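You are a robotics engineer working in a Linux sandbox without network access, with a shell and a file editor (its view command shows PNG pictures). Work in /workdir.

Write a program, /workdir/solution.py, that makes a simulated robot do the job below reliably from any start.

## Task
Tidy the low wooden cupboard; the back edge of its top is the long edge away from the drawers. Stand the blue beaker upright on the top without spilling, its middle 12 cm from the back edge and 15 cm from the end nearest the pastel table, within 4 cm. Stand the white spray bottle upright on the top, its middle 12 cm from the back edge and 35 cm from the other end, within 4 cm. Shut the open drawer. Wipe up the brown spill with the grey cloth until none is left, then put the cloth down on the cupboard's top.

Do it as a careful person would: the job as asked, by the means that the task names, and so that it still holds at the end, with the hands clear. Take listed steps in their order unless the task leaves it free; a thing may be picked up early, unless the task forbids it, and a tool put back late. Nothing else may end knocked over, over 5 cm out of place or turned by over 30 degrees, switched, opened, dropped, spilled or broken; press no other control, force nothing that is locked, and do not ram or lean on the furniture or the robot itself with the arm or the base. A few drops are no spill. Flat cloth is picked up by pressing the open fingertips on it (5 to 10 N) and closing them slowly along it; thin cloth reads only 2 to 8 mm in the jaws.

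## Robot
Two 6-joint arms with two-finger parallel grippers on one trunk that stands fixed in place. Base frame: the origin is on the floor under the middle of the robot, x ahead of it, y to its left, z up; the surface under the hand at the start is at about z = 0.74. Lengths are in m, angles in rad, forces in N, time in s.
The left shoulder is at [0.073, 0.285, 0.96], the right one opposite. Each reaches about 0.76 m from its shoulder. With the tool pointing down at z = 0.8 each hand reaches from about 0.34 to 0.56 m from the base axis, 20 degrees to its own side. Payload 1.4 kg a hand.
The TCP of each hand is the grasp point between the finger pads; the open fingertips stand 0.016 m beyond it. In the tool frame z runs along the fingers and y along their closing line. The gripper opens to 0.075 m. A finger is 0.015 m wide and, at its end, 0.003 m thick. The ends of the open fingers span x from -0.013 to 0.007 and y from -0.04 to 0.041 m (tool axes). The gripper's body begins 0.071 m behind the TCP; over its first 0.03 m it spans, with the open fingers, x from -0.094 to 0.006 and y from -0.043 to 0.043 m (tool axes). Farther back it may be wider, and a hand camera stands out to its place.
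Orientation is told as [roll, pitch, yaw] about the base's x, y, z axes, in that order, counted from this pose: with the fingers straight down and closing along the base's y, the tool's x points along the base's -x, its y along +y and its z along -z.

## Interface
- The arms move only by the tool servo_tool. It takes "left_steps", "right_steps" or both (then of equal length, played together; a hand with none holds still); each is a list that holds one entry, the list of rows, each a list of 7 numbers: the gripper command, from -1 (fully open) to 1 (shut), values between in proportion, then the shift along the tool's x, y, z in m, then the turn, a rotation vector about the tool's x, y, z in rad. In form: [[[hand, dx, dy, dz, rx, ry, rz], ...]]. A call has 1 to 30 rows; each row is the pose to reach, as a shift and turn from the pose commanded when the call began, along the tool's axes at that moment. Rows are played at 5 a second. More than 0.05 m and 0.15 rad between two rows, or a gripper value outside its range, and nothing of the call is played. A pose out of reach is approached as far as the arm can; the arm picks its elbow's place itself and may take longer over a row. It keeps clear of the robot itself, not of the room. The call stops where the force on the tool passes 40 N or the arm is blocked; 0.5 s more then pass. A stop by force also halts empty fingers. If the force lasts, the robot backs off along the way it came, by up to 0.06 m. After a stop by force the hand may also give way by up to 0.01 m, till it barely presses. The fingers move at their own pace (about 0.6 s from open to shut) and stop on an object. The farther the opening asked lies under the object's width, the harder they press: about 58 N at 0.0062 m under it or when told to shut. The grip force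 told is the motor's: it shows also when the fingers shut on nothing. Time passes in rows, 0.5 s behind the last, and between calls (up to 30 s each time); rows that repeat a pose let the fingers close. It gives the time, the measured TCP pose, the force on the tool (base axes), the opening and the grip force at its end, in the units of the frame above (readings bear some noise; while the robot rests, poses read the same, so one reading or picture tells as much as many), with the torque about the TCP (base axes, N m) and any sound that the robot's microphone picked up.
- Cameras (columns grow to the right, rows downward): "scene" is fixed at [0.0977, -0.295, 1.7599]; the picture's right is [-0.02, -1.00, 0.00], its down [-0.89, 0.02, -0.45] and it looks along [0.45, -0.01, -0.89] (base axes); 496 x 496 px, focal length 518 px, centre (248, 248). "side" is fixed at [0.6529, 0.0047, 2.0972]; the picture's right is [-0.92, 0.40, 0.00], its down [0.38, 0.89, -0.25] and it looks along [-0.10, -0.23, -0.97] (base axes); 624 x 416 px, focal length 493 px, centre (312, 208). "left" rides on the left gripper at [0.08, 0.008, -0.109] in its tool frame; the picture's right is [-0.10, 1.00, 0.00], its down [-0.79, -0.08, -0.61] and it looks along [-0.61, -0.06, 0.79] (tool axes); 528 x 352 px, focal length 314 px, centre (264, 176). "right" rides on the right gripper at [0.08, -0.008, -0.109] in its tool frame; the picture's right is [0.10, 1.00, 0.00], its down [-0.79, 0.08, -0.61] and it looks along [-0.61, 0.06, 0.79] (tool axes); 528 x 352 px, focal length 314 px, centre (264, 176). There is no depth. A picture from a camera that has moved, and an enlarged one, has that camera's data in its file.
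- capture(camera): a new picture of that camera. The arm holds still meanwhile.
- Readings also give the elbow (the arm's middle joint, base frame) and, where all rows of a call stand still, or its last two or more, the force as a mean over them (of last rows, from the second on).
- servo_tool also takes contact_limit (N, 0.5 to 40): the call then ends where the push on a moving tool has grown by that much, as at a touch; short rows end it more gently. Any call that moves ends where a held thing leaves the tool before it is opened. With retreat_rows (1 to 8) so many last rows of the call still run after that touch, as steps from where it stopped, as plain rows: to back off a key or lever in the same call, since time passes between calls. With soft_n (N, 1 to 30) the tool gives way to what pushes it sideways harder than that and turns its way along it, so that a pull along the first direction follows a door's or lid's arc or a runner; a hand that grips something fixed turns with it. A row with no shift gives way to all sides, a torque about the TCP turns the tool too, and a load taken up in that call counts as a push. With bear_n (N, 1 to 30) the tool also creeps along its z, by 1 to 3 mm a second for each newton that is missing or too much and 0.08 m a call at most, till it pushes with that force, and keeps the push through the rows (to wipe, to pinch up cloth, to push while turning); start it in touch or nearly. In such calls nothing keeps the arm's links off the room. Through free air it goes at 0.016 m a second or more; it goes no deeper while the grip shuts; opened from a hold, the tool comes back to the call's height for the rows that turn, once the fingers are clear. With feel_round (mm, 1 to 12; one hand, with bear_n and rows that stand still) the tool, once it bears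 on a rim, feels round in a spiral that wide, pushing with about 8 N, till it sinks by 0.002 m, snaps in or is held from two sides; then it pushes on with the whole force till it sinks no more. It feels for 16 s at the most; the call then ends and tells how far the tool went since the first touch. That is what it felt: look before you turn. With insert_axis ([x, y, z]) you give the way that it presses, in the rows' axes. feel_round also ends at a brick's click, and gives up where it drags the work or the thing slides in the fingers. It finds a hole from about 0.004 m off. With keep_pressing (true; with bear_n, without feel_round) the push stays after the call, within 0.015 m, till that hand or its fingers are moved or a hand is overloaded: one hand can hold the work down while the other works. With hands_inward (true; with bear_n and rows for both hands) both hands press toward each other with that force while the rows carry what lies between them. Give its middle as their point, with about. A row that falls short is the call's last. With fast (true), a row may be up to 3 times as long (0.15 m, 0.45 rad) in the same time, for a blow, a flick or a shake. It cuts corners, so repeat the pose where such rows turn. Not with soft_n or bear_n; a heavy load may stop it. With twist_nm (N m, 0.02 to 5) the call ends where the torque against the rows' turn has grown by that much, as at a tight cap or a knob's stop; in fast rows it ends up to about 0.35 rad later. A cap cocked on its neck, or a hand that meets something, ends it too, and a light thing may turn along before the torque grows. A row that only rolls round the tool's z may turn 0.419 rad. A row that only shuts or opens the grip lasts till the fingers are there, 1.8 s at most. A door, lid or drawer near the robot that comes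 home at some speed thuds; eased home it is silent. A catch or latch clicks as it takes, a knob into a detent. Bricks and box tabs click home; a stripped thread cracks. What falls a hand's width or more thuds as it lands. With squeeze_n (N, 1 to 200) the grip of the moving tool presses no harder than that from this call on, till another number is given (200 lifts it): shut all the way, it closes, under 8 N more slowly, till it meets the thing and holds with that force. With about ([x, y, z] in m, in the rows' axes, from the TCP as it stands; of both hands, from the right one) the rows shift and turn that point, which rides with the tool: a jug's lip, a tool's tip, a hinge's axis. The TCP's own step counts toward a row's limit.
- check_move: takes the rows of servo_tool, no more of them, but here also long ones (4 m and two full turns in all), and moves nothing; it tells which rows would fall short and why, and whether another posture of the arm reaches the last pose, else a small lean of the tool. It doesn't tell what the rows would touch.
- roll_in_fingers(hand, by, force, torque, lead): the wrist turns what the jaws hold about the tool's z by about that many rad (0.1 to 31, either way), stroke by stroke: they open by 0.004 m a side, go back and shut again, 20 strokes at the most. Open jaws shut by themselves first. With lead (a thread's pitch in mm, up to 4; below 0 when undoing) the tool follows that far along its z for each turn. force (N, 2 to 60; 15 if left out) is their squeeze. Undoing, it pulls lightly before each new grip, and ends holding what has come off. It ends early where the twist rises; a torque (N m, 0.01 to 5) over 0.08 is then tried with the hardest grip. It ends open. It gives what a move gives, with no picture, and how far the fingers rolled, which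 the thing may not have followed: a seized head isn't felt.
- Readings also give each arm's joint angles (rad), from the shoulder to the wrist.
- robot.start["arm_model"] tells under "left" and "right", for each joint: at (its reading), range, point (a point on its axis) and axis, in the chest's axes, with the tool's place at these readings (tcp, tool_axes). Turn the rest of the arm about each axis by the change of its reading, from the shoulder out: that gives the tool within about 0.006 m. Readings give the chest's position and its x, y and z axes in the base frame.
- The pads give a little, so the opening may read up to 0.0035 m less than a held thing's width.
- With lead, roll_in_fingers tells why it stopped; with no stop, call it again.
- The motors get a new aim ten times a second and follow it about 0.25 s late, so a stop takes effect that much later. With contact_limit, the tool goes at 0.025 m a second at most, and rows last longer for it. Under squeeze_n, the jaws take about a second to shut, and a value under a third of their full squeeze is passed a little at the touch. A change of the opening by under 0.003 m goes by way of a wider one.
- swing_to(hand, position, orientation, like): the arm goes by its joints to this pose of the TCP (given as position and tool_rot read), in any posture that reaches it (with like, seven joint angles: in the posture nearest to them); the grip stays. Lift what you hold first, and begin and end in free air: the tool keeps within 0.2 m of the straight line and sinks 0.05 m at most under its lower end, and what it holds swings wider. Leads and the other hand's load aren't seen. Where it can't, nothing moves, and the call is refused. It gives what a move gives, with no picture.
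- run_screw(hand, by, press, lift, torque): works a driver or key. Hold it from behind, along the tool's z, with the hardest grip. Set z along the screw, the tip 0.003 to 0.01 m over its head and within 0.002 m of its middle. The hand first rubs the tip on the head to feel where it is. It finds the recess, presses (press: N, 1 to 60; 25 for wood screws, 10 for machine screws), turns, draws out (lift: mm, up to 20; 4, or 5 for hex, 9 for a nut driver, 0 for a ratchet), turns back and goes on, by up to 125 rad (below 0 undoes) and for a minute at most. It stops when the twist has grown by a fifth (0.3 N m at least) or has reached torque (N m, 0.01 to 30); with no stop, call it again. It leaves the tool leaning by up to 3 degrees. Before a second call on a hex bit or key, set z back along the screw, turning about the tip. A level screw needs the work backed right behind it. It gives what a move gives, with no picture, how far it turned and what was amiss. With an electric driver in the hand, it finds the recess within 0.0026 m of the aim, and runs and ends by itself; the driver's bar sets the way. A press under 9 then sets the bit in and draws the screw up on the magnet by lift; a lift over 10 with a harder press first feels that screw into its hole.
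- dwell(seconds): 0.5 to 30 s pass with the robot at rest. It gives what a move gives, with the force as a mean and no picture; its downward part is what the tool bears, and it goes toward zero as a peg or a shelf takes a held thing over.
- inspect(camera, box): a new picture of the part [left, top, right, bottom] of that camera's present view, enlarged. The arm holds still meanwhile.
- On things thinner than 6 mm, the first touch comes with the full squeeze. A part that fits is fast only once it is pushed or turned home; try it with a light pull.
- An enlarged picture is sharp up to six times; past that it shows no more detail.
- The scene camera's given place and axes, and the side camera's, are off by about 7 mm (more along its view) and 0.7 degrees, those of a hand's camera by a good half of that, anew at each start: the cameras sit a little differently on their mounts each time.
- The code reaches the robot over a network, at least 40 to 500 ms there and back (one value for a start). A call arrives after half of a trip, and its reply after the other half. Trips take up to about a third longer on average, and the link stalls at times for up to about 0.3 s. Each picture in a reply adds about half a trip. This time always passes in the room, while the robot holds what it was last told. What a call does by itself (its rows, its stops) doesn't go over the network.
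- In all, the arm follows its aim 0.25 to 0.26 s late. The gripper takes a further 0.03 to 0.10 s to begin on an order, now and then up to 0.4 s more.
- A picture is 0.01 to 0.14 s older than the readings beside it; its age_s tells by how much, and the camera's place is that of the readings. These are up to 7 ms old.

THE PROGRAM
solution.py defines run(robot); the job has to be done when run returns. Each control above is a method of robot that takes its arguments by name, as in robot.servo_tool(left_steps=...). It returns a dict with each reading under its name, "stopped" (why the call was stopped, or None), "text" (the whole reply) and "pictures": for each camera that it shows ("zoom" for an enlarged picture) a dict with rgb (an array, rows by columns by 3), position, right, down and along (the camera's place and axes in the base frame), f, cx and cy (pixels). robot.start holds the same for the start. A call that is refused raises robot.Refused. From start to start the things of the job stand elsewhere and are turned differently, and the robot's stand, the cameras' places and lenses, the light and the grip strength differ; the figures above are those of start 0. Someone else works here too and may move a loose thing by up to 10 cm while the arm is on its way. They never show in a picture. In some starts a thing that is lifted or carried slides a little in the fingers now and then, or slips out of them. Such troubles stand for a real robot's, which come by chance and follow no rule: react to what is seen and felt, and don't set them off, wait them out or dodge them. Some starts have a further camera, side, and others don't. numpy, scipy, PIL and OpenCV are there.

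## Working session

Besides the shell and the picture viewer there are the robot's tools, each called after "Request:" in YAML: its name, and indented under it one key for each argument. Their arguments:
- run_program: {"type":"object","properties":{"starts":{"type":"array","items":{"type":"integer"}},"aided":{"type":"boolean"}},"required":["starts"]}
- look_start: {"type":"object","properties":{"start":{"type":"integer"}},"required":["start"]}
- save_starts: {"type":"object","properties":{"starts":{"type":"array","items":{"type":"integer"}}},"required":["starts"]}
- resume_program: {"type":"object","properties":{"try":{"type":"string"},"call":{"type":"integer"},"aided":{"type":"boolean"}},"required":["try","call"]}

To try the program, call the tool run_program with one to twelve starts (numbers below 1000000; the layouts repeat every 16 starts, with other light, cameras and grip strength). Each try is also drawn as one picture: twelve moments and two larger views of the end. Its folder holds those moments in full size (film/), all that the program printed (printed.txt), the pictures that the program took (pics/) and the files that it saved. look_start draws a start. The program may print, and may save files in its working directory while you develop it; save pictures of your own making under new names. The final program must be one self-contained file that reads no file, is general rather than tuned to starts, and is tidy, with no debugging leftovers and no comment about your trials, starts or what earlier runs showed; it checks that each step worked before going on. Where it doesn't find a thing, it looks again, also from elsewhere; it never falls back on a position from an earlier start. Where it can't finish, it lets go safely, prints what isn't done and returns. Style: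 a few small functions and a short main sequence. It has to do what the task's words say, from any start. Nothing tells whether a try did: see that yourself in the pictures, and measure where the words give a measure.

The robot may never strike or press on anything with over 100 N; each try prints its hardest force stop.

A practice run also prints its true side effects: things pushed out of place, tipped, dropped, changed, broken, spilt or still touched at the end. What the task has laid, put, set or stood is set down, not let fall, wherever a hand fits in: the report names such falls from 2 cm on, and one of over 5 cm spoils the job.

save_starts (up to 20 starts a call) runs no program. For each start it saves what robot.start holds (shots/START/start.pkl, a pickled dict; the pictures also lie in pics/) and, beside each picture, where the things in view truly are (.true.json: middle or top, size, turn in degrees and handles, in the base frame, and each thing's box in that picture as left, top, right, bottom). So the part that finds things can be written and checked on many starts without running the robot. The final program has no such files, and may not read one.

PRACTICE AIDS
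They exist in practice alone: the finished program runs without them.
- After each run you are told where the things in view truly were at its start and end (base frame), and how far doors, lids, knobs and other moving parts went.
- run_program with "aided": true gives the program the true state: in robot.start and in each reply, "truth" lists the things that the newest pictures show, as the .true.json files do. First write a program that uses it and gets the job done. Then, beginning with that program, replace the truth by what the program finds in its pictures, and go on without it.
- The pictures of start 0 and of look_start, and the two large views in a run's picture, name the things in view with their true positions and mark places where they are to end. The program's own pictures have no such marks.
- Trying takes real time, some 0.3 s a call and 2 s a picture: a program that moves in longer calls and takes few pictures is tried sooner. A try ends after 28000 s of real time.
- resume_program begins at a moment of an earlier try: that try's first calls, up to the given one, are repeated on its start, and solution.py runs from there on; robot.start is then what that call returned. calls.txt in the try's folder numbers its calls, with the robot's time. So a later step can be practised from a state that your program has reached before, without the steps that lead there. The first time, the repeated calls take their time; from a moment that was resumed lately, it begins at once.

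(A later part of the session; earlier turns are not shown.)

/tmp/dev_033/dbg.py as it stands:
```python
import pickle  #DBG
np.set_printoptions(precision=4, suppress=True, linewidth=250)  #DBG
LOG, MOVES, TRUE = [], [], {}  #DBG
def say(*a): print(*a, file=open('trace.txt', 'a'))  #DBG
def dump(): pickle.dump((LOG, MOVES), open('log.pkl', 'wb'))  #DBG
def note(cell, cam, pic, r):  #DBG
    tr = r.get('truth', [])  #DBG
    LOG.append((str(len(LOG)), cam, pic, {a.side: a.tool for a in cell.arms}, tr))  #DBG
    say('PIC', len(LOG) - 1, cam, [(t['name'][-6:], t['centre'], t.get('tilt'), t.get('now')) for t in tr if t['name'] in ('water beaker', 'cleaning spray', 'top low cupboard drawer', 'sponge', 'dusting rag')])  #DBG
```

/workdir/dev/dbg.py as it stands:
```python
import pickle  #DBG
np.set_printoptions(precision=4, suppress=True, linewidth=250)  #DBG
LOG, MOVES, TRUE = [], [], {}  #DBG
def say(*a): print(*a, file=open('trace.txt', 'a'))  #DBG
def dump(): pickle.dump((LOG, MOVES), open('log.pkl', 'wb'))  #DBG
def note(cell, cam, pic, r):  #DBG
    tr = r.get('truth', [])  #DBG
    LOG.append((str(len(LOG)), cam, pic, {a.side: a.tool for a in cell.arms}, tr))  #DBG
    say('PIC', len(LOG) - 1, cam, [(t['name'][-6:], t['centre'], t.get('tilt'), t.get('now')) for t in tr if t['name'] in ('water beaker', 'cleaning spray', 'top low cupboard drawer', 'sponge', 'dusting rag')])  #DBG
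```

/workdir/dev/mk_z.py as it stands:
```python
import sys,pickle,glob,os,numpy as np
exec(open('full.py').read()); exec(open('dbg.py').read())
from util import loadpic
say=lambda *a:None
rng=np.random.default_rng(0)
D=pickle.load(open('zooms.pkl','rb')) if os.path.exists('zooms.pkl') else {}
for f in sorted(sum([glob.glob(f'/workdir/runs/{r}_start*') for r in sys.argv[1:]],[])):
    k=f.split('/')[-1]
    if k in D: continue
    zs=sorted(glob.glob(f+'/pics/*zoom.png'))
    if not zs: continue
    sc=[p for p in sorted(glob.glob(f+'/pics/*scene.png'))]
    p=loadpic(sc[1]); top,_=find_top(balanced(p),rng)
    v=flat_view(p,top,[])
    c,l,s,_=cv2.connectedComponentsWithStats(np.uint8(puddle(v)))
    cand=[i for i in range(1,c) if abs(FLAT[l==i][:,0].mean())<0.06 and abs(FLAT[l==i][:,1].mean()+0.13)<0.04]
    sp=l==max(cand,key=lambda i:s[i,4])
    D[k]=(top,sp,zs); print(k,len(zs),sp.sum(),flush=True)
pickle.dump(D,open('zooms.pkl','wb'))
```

Request:
run_program:
  starts: [999,417,449,455,456,457,451,448,458,460]

```text
start 999: the program ran to its end; ended at 310 s after 162 calls; force stops 1, the hardest at 45 N; side effects: none; picture: runs/059_start999/film.png
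truly, at the start (base frame, m): water beaker middle [0.764, 0.42, 0.805], turned -134.0 degrees; low cupboard top top [0.506, 0.435, 0.74], turned -45.0 degrees; cleaning spray middle [0.387, 0.731, 0.875], turned 9.0 degrees; top low cupboard drawer middle [0.371, 0.301, 0.355], slid to 0.1 (shut 0.0, open 0.365); dusting rag middle [0.243, 0.566, 0.743]; cleaning spray trigger middle [0.351, 0.726, 0.965], turned to -0.0 degrees (shut 0.0, open 20.0); left low cupboard door middle [0.181, 0.425, 0.61], turned to 0.0 degrees (shut 0.0, open 108.0); sponge middle [0.592, 0.238, 0.756]; right low cupboard door middle [0.496, 0.11, 0.61], turned to 0.0 degrees (shut 0.0, open 108.0)
truly, at the end (base frame, m): water beaker middle [0.77, 0.3, 0.805], turned -138.0 degrees; low cupboard top top [0.506, 0.435, 0.74], turned -45.0 degrees; cleaning spray middle [0.515, 0.587, 0.875], turned 36.0 degrees; top low cupboard drawer middle [0.442, 0.371, 0.355], slid to -0.0 (shut 0.0, open 0.365); dusting rag middle [0.26, 0.594, 0.751]
truly, parts that move: top low cupboard drawer slides from 0 (shut) to 365 (open) mm: 100 at the start, -0 to 100 on the way, -0 at the end; cleaning spray trigger turns from 0 (shut) to 20 (open) degrees: -0 at the start, -0 to -0 on the way, -0 at the end; left low cupboard door turns from 0 (shut) to 108 (open) degrees: 0 at the start, 0 to 0 on the way, 0 at the end; right low cupboard door turns from 0 (shut) to 108 (open) degrees: 0 at the start, 0 to 0 on the way, 0 at the end
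Done: stand the beaker at its place
Done: stand the bottle at its place
Done: shut the drawer
Done: wipe up the spill and put the cloth down

start 417: the program ran to its end; ended at 288 s after 145 calls; force stops 0; side effects: none; picture: runs/059_start417/film.png
truly, at the start (base frame, m): water beaker middle [0.697, 0.473, 0.805], turned 16.0 degrees; low cupboard top top [0.506, 0.435, 0.74], turned -45.0 degrees; cleaning spray middle [0.355, 0.828, 0.875], turned -115.0 degrees; top low cupboard drawer middle [0.371, 0.301, 0.355], slid to 0.1 (shut 0.0, open 0.365); dusting rag middle [0.243, 0.566, 0.743]; left low cupboard door middle [0.181, 0.425, 0.61], turned to 0.0 degrees (shut 0.0, open 108.0); sponge middle [0.595, 0.241, 0.756]; right low cupboard door middle [0.496, 0.11, 0.61], turned to 0.0 degrees (shut 0.0, open 108.0)
truly, at the end (base frame, m): water beaker middle [0.786, 0.309, 0.805], turned 16.0 degrees; low cupboard top top [0.506, 0.435, 0.74], turned -45.0 degrees; cleaning spray middle [0.513, 0.587, 0.875], turned -162.0 degrees; top low cupboard drawer middle [0.442, 0.371, 0.355], slid to -0.0 (shut 0.0, open 0.365); dusting rag middle [0.308, 0.536, 0.757]
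truly, parts that move: top low cupboard drawer slides from 0 (shut) to 365 (open) mm: 100 at the start, -0 to 100 on the way, -0 at the end; left low cupboard door turns from 0 (shut) to 108 (open) degrees: 0 at the start, 0 to 0 on the way, 0 at the end; right low cupboard door turns from 0 (shut) to 108 (open) degrees: 0 at the start, 0 to 0 on the way, 0 at the end; cleaning spray trigger turns from 0 (shut) to 20 (open) degrees: -0 at the start, -0 to -0 on the way, -0 at the end
Done: stand the beaker at its place
Done: stand the bottle at its place
Done: shut the drawer
Done: wipe up the spill and put the cloth down

start 449: the program ran to its end; ended at 284 s after 152 calls; force stops 0; side effects: none; picture: runs/059_start449/film.png
truly, at the start (base frame, m): water beaker middle [0.697, 0.473, 0.805], turned 16.0 degrees; low cupboard top top [0.506, 0.435, 0.74], turned -45.0 degrees; cleaning spray middle [0.355, 0.828, 0.875], turned -115.0 degrees; top low cupboard drawer middle [0.371, 0.301, 0.355], slid to 0.1 (shut 0.0, open 0.365); dusting rag middle [0.243, 0.566, 0.743]; left low cupboard door middle [0.181, 0.425, 0.61], turned to 0.0 degrees (shut 0.0, open 108.0); sponge middle [0.595, 0.241, 0.756]; right low cupboard door middle [0.496, 0.11, 0.61], turned to 0.0 degrees (shut 0.0, open 108.0)
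truly, at the end (base frame, m): water beaker middle [0.797, 0.307, 0.805], turned 18.0 degrees; low cupboard top top [0.506, 0.435, 0.74], turned -45.0 degrees; cleaning spray middle [0.509, 0.59, 0.875], turned -161.0 degrees; top low cupboard drawer middle [0.442, 0.371, 0.355], slid to -0.0 (shut 0.0, open 0.365); dusting rag middle [0.281, 0.551, 0.752]
truly, parts that move: top low cupboard drawer slides from 0 (shut) to 365 (open) mm: 100 at the start, -0 to 100 on the way, -0 at the end; left low cupboard door turns from 0 (shut) to 108 (open) degrees: 0 at the start, 0 to 0 on the way, 0 at the end; right low cupboard door turns from 0 (shut) to 108 (open) degrees: 0 at the start, 0 to 0 on the way, 0 at the end; cleaning spray trigger turns from 0 (shut) to 20 (open) degrees: -0 at the start, -0 to -0 on the way, -0 at the end
Done: stand the beaker at its place
Done: stand the bottle at its place
Done: shut the drawer
Done: wipe up the spill and put the cloth down

start 455: the program ran to its end; ended at 286 s after 162 calls; force stops 0; side effects: none; picture: runs/059_start455/film.png
truly, at the start (base frame, m): water beaker middle [0.764, 0.42, 0.805], turned -134.0 degrees; low cupboard top top [0.506, 0.435, 0.74], turned -45.0 degrees; cleaning spray middle [0.387, 0.731, 0.875], turned 9.0 degrees; top low cupboard drawer middle [0.371, 0.301, 0.355], slid to 0.1 (shut 0.0, open 0.365); dusting rag middle [0.243, 0.566, 0.743]; cleaning spray trigger middle [0.351, 0.726, 0.965], turned to -0.0 degrees (shut 0.0, open 20.0); sponge middle [0.592, 0.238, 0.756]; left low cupboard door middle [0.181, 0.425, 0.61], turned to 0.0 degrees (shut 0.0, open 108.0); right low cupboard door middle [0.496, 0.11, 0.61], turned to 0.0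 degrees (shut 0.0, open 108.0)
truly, at the end (base frame, m): water beaker middle [0.778, 0.31, 0.805], turned -140.0 degrees; low cupboard top top [0.506, 0.435, 0.74], turned -45.0 degrees; cleaning spray middle [0.499, 0.582, 0.875], turned 36.0 degrees; top low cupboard drawer middle [0.442, 0.371, 0.355], slid to -0.0 (shut 0.0, open 0.365); dusting rag middle [0.262, 0.561, 0.758]
truly, parts that move: top low cupboard drawer slides from 0 (shut) to 365 (open) mm: 100 at the start, -0 to 100 on the way, -0 at the end; cleaning spray trigger turns from 0 (shut) to 20 (open) degrees: -0 at the start, -0 to -0 on the way, -0 at the end; left low cupboard door turns from 0 (shut) to 108 (open) degrees: 0 at the start, 0 to 0 on the way, 0 at the end; right low cupboard door turns from 0 (shut) to 108 (open) degrees: 0 at the start, 0 to 0 on the way, 0 at the end
Done: stand the beaker at its place
Done: stand the bottle at its place
Done: shut the drawer
Done: wipe up the spill and put the cloth down

start 456: the program ran to its end; ended at 283 s after 137 calls; force stops 0; side effects: none; picture: runs/059_start456/film.png
truly, at the start (base frame, m): water beaker middle [0.575, -0.541, 0.805], turned 29.0 degrees; low cupboard top top [0.576, -0.364, 0.74], turned -135.0 degrees; cleaning spray middle [0.824, -0.208, 0.875], turned -145.0 degrees; top low cupboard drawer middle [0.442, -0.23, 0.355], slid to 0.1 (shut 0.0, open 0.365); dusting rag middle [0.708, -0.102, 0.743]; sponge middle [0.437, -0.508, 0.756]; right low cupboard door middle [0.251, -0.355, 0.61], turned to 0.0 degrees (shut 0.0, open 108.0)
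truly, at the end (base frame, m): water beaker middle [0.442, -0.65, 0.805], turned 18.0 degrees; low cupboard top top [0.576, -0.364, 0.74], turned -135.0 degrees; cleaning spray middle [0.716, -0.363, 0.875], turned -172.0 degrees; top low cupboard drawer middle [0.513, -0.3, 0.355], slid to -0.0 (shut 0.0, open 0.365); dusting rag middle [0.66, -0.142, 0.753]
truly, parts that move: top low cupboard drawer slides from 0 (shut) to 365 (open) mm: 100 at the start, -0 to 100 on the way, -0 at the end; right low cupboard door turns from 0 (shut) to 108 (open) degrees: 0 at the start, 0 to 0 on the way, 0 at the end; cleaning spray trigger turns from 0 (shut) to 20 (open) degrees: -0 at the start, -0 to -0 on the way, -0 at the end; left low cupboard door turns from 0 (shut) to 108 (open) degrees: 0 at the start, 0 to 0 on the way, 0 at the end
Done: stand the beaker at its place
Done: stand the bottle at its place
Done: shut the drawer
Done: wipe up the spill and put the cloth down

start 457: the program ran to its end; ended at 269 s after 143 calls; force stops 0; side effects: none; picture: runs/059_start457/film.png
truly, at the start (base frame, m): water beaker middle [0.699, 0.416, 0.805], turned -33.0 degrees; low cupboard top top [0.506, 0.435, 0.74], turned -45.0 degrees; cleaning spray middle [0.312, 0.791, 0.875], turned -60.0 degrees; top low cupboard drawer middle [0.371, 0.301, 0.355], slid to 0.1 (shut 0.0, open 0.365); dusting rag middle [0.243, 0.566, 0.743]; cleaning spray trigger middle [0.294, 0.822, 0.965], turned to -0.0 degrees (shut 0.0, open 20.0); sponge middle [0.583, 0.294, 0.756]; left low cupboard door middle [0.181, 0.425, 0.61], turned to 0.0 degrees (shut 0.0, open 108.0); right low cupboard door middle [0.496, 0.11, 0.61], turned to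 0.0 degrees (shut 0.0, open 108.0)
truly, at the end (base frame, m): water beaker middle [0.782, 0.3, 0.805], turned -39.0 degrees; low cupboard top top [0.506, 0.435, 0.74], turned -45.0 degrees; cleaning spray middle [0.502, 0.582, 0.875], turned -110.0 degrees; top low cupboard drawer middle [0.442, 0.371, 0.355], slid to -0.0 (shut 0.0, open 0.365); dusting rag middle [0.271, 0.551, 0.755]
truly, parts that move: top low cupboard drawer slides from 0 (shut) to 365 (open) mm: 100 at the start, -0 to 100 on the way, -0 at the end; cleaning spray trigger turns from 0 (shut) to 20 (open) degrees: -0 at the start, -0 to -0 on the way, -0 at the end; left low cupboard door turns from 0 (shut) to 108 (open) degrees: 0 at the start, 0 to 0 on the way, 0 at the end; right low cupboard door turns from 0 (shut) to 108 (open) degrees: 0 at the start, 0 to 0 on the way, 0 at the end
Done: stand the beaker at its place
Done: stand the bottle at its place
Done: shut the drawer
Done: wipe up the spill and put the cloth down

start 451: the program ran to its end; ended at 305 s after 149 calls; force stops 0; side effects: none; picture: runs/059_start451/film.png
truly, at the start (base frame, m): water beaker middle [0.55, -0.459, 0.805], turned -172.0 degrees; low cupboard top top [0.576, -0.293, 0.74], turned -135.0 degrees; cleaning spray middle [0.816, -0.276, 0.875], turned 155.0 degrees; top low cupboard drawer middle [0.442, -0.159, 0.355], slid to 0.1 (shut 0.0, open 0.365); dusting rag middle [0.708, -0.031, 0.743]; sponge middle [0.337, -0.469, 0.756]; spare rice jar middle [0.006, -0.701, 0.807], turned -135.0 degrees; rice bath jar middle [-0.049, -0.813, 0.794], turned -135.0 degrees
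truly, at the end (base frame, m): water beaker middle [0.434, -0.576, 0.805], turned 164.0 degrees; low cupboard top top [0.576, -0.293, 0.74], turned -135.0 degrees; cleaning spray middle [0.715, -0.31, 0.875], turned 166.0 degrees; top low cupboard drawer middle [0.513, -0.23, 0.355], slid to -0.0 (shut 0.0, open 0.365); dusting rag middle [0.669, -0.057, 0.752]; spare rice jar middle [0.006, -0.701, 0.807], turned -135.0 degrees
truly, parts that move: top low cupboard drawer slides from 0 (shut) to 365 (open) mm: 100 at the start, -0 to 100 on the way, -0 at the end; cleaning spray trigger turns from 0 (shut) to 20 (open) degrees: -0 at the start, -0 to -0 on the way, -0 at the end; right low cupboard door turns from 0 (shut) to 108 (open) degrees: 0 at the start, 0 to 0 on the way, 0 at the end; left low cupboard door turns from 0 (shut) to 108 (open) degrees: 0 at the start, 0 to 0 on the way, 0 at the end
Done: stand the beaker at its place
Done: stand the bottle at its place
Done: shut the drawer
Done: wipe up the spill and put the cloth down

start 448: the program ran to its end; ended at 332 s after 163 calls; force stops 0; side effects: none; picture: runs/059_start448/film.png
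truly, at the start (base frame, m): water beaker middle [0.464, -0.585, 0.805], turned 99.0 degrees; low cupboard top top [0.506, -0.364, 0.74], turned -135.0 degrees; cleaning spray middle [0.787, -0.206, 0.875], turned 121.0 degrees; top low cupboard drawer middle [0.371, -0.23, 0.355], slid to 0.1 (shut 0.0, open 0.365); dusting rag middle [0.637, -0.102, 0.743]; sponge middle [0.385, -0.421, 0.756]; lid middle [-0.065, -0.772, 0.877], turned -135.0 degrees; spare rice jar middle [-0.065, -0.772, 0.807], turned -135.0 degrees; right low cupboard door middle [0.181, -0.355, 0.61], turned to 0.0 degrees (shut 0.0, open 108.0); left low cupboard door middle [0.496, -0.039, 0.61], turned to 0.0 degrees (shut 0.0, open 108.0)
truly, at the end (base frame, m): water beaker middle [0.371, -0.645, 0.805], turned 82.0 degrees; low cupboard top top [0.506, -0.364, 0.74], turned -135.0 degrees; cleaning spray middle [0.656, -0.369, 0.875], turned 172.0 degrees; top low cupboard drawer middle [0.442, -0.3, 0.355], slid to -0.0 (shut 0.0, open 0.365); dusting rag middle [0.602, -0.127, 0.753]
truly, parts that move: top low cupboard drawer slides from 0 (shut) to 365 (open) mm: 100 at the start, -0 to 100 on the way, -0 at the end; right low cupboard door turns from 0 (shut) to 108 (open) degrees: 0 at the start, 0 to 0 on the way, 0 at the end; left low cupboard door turns from 0 (shut) to 108 (open) degrees: 0 at the start, 0 to 0 on the way, 0 at the end; cleaning spray trigger turns from 0 (shut) to 20 (open) degrees: -0 at the start, -0 to -0 on the way, -0 at the end; bottom low cupboard drawer slides from 0 (shut) to 365 (open) mm: 0 at the start, 0 to 0 on the way, 0 at the end
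Done: stand the beaker at its place
Done: stand the bottle at its place
Done: shut the drawer
Done: wipe up the spill and put the cloth down

start 458: the program ran to its end; ended at 310 s after 151 calls; force stops 0; side effects: none; picture: runs/059_start458/film.png
truly, at the start (base frame, m): water beaker middle [0.631, -0.565, 0.805], turned -62.0 degrees; low cupboard top top [0.506, -0.435, 0.74], turned -135.0 degrees; cleaning spray middle [0.772, -0.385, 0.875], turned 63.0 degrees; top low cupboard drawer middle [0.371, -0.301, 0.355], slid to 0.1 (shut 0.0, open 0.365); dusting rag middle [0.637, -0.173, 0.743]; sponge middle [0.366, -0.511, 0.756]; right low cupboard door middle [0.181, -0.425, 0.61], turned to 0.0 degrees (shut 0.0, open 108.0)
truly, at the end (base frame, m): water beaker middle [0.376, -0.731, 0.805], turned -93.0 degrees; low cupboard top top [0.506, -0.435, 0.74], turned -135.0 degrees; cleaning spray middle [0.636, -0.457, 0.875], turned -14.0 degrees; top low cupboard drawer middle [0.442, -0.371, 0.355], slid to -0.0 (shut 0.0, open 0.365); dusting rag middle [0.589, -0.249, 0.758]
truly, parts that move: top low cupboard drawer slides from 0 (shut) to 365 (open) mm: 100 at the start, -0 to 100 on the way, -0 at the end; right low cupboard door turns from 0 (shut) to 108 (open) degrees: 0 at the start, 0 to 0 on the way, 0 at the end; cleaning spray trigger turns from 0 (shut) to 20 (open) degrees: -0 at the start, -0 to -0 on the way, -0 at the end; left low cupboard door turns from 0 (shut) to 108 (open) degrees: 0 at the start, 0 to 0 on the way, 0 at the end
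Done: stand the beaker at its place
Done: stand the bottle at its place
Done: shut the drawer
Done: wipe up the spill and put the cloth down

start 460: the program ran to its end; ended at 339 s after 148 calls; force stops 0; side effects: none; picture: runs/059_start460/film.png
truly, at the start (base frame, m): water beaker middle [0.545, -0.605, 0.805], turned 112.0 degrees; low cupboard top top [0.506, -0.435, 0.74], turned -135.0 degrees; cleaning spray middle [0.767, -0.375, 0.875], turned 128.0 degrees; top low cupboard drawer middle [0.371, -0.3, 0.355], slid to 0.1 (shut 0.0, open 0.365); dusting rag middle [0.637, -0.172, 0.743]; sponge middle [0.284, -0.593, 0.756]; lid middle [-0.065, -0.843, 0.877], turned -135.0 degrees; right low cupboard door middle [0.181, -0.425, 0.61], turned to 0.0 degrees (shut 0.0, open 108.0); spare rice jar middle [-0.065, -0.843, 0.807], turned -135.0 degrees
truly, at the end (base frame, m): water beaker middle [0.36, -0.712, 0.805], turned 103.0 degrees; low cupboard top top [0.506, -0.435, 0.74], turned -135.0 degrees; cleaning spray middle [0.652, -0.439, 0.875], turned 153.0 degrees; top low cupboard drawer middle [0.442, -0.371, 0.355], slid to -0.0 (shut 0.0, open 0.365); dusting rag middle [0.608, -0.223, 0.753]; lid middle [-0.065, -0.843, 0.877], turned -135.0 degrees
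truly, parts that move: top low cupboard drawer slides from 0 (shut) to 365 (open) mm: 100 at the start, -0 to 100 on the way, -0 at the end; right low cupboard door turns from 0 (shut) to 108 (open) degrees: 0 at the start, 0 to 0 on the way, 0 at the end; cleaning spray trigger turns from 0 (shut) to 20 (open) degrees: -0 at the start, -0 to -0 on the way, -0 at the end; left low cupboard door turns from 0 (shut) to 108 (open) degrees: 0 at the start, 0 to 0 on the way, 0 at the end; bottom low cupboard drawer slides from 0 (shut) to 365 (open) mm: 0 at the start, 0 to 0 on the way, 0 at the end
Done: stand the beaker at its place
Done: stand the bottle at its place
Done: shut the drawer
Done: wipe up the spill and put the cloth down
```

```bash
cd /workdir/dev; export OMP_NUM_THREADS=1; grep -H TROUBLE ../runs/059_*/trace.txt; grep -n -B6 -A1 'passed its limit' ../runs/059_start999/trace.txt | cut -c1-230; python t_rub.py 059 | head -10; grep -c '^stains' ../runs/059*/trace.txt | tr '\n' ' '; python mk_z.py 059 >/dev/null; python t_z2.py 059
```

```text
201-    l 3 t 278.7 [0.4108, 0.4364, 0.7561] err [14. -4.  1.] F [2.6, -3.9, 4.7] gap 0.0041 q [ 0.3   0.5   2.26 -0.13  0.28 -0.55] lag [  -9.  -26.  -14. -101.  -27.  -11.]   
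202-    l 1 t 279.9 [0.3977, 0.4425, 0.7559] err [14. -1.  1.] F [1.5, -2.4, 4.5] gap 0.0041 q [ 0.33  0.48  2.32 -0.17  0.28 -0.52] lag [  -5.  -21.  -19. -118.  -16.   -8.]   
203-    l 5 t 281.7 [0.3327, 0.3742, 0.7563] err [10.  8.  1.] F [3.8, 5.1, 2.7] gap 0.0041 q [ 0.13  0.3   2.62 -0.21  0.4  -0.72] lag [  26.  -12.  -22. -100.   59.   22.]   
204-    l 1 t 282.7 [0.3229, 0.3659, 0.7563] err [10.  7.  1.] F [4.1, 3.8, 2.7] gap 0.0041 q [ 0.1   0.27  2.66 -0.21  0.41 -0.74] lag [  25.  -11.  -21. -103.   50.   20.]   
205-    l 2 t 283.9 [0.3195, 0.3812, 0.7559] err [15. -3.  1.] F [3.3, -5.2, 8.4] gap 0.0041 q [ 0.19  0.26  2.69 -0.28  0.34 -0.65] lag [-10. -10. -17. -97. -21. -11.]   
206-    l 1 t 284.8 [0.304, 0.3882, 0.7568] err [14.  0.  2.] F [5.6, 0.0, 1.4] gap 0.0041 q [ 0.24  0.22  2.74 -0.28  0.32 -0.62] lag [  4. -12. -34. -88.  -8.  -5.]   
207:    l 8 t 286.7 [0.3082, 0.3899, 0.7591] err [-71. -68.   4.] F [0.3, -1.0, 5.3] gap 0.0041 q [ 0.3   0.27  2.55  0.01  0.2  -0.54] lag [ -75. -212.  235.  146.  -60.  -57.]  stopped in row 6 (left hand): the force on the tool
208-    l 10 t 289.4 [0.4474, 0.5147, 0.758] err [ -3. -11.   3.] F [-8.0, -5.3, 8.3] gap 0.0041 q [ 0.46  0.69  1.88  0.1   0.22 -0.39] lag [ -6. -36.  15.  52.   0.   7.]   ['stops so far: 1, the hardest at 45 N']
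059_start417/t 11 Fz min/med/max [ 3.  7. 12.] coupling 1.32
059_start448/t 11 Fz min/med/max [3. 5. 7.] coupling 0.73
059_start449/t 11 Fz min/med/max [ 6.  8. 12.] coupling 1.26
059_start451/t 11 Fz min/med/max [4. 5. 7.] coupling 0.75
059_start455/t 11 Fz min/med/max [ 8.  9. 13.] coupling 0.65
059_start456/t 11 Fz min/med/max [4. 5. 7.] coupling 0.78
059_start457/t 11 Fz min/med/max [ 7.  8. 10.] coupling 0.65
059_start458/t 11 Fz min/med/max [4. 5. 9.] coupling 1.25
059_start460/t 11 Fz min/med/max [2. 4. 6.] coupling 1.19
059_start999/t 11 Fz min/med/max [ 3.  7. 10.] coupling 1.3
../runs/059_start417/trace.txt:1 ../runs/059_start448/trace.txt:1 ../runs/059_start449/trace.txt:1 ../runs/059_start451/trace.txt:1 ../runs/059_start455/trace.txt:1 ../runs/059_start456/trace.txt:1 ../runs/059_start457/trace.txt:1 ../runs/059_start458/trace.txt:1 ../runs/059_start460/trace.txt:1 ../runs/059_start999/trace.txt:1 
```

View /workdir/dev/v.png

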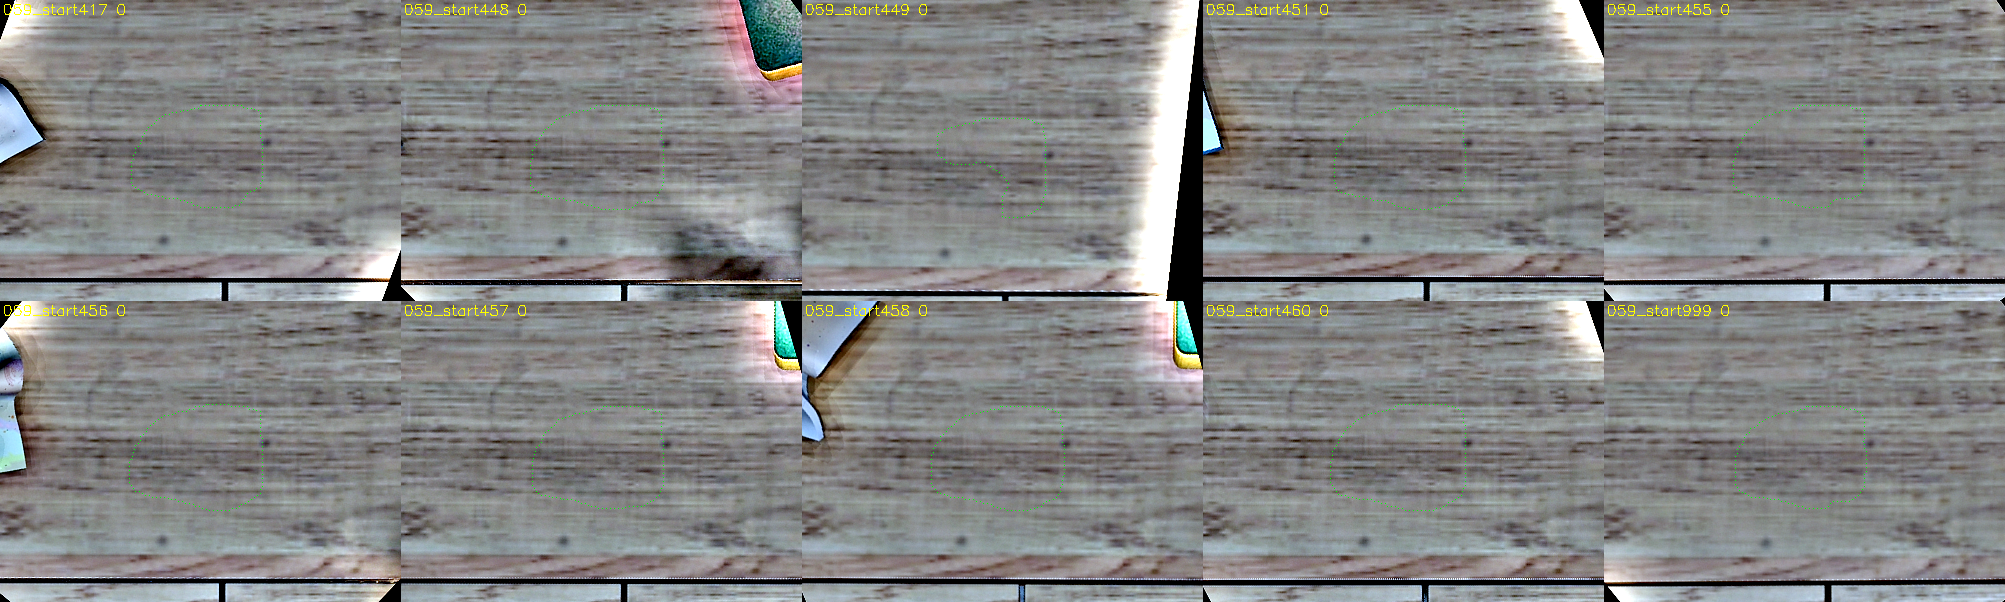

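```bash
cd /workdir; ls; ls dev | head -100; wc -l solution.py dev/p*.py; ls -d runs/059* 2>/dev/null || find . -maxdepth 2 -name '059*'
```

```text
__pycache__
dev
pics
runs
shots
solution.py
start0
a.txt
aid.py
audit.txt
b.txt
build.sh
cat.py
coll.py
core0.py
dbg.py
dr.py
e.py
ed.py
exp1.py
exp10.py
exp11.py
exp12.py
exp2.py
exp3.py
exp4.py
exp5.py
exp6.py
exp7.py
exp8.py
exp9.py
fake.py
feas.py
final_057.py
full.py
full_043.py
k1.py
k2.py
k3.py
keep.pkl
keep2.pkl
log.pkl
m1.png
m2.png
m3.png
mk16.py
mk_set.py
mk_z.py
mont.py
old2_p1.py
old2_p2.py
old2_p3.py
old2_p4.py
old3_p4.py
old3_p5.py
old4_p2.py
old4_p5.py
old5_p2.py
old5_p5.py
old6_p1.py
old6_p2.py
old6_p3.py
old6_p4.py
old6_p5.py
old7_p1_model.py
old7_p2_arm.py
old7_p3_see.py
old7_p4_look.py
old7_p5_steps.py
old8_p1_model.py
old8_p2_arm.py
old8_p3_see.py
old8_p4_look.py
old8_p5_steps.py
old9_p1_model.py
old9_p2_arm.py
old9_p3_see.py
old9_p4_look.py
old9_p5_steps.py
old_p1.py
old_p2.py
p1_model.py
p2_arm.py
p3_see.py
p4_look.py
p5_steps.py
pnp.py
rep.py
scale.pkl
sh.py
sh2.py
showlog.py
sights.pkl
t_163.py
t_415.py
t_67.py
t_al.py
t_all.py
t_audit.py
t_audit2.py
t_b.py
t_bg.py
t_bot.py
t_bot2.py
t_bot3.py
t_c.py
t_col.py
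  1281 solution.py
   251 dev/p1_model.py
   225 dev/p2_arm.py
   274 dev/p3_see.py
   122 dev/p4_look.py
   400 dev/p5_steps.py
    40 dev/pnp.py
  2593 total
runs/059_start417
runs/059_start448
runs/059_start449
runs/059_start451
runs/059_start455
runs/059_start456
runs/059_start457
runs/059_start458
runs/059_start460
runs/059_start999
```

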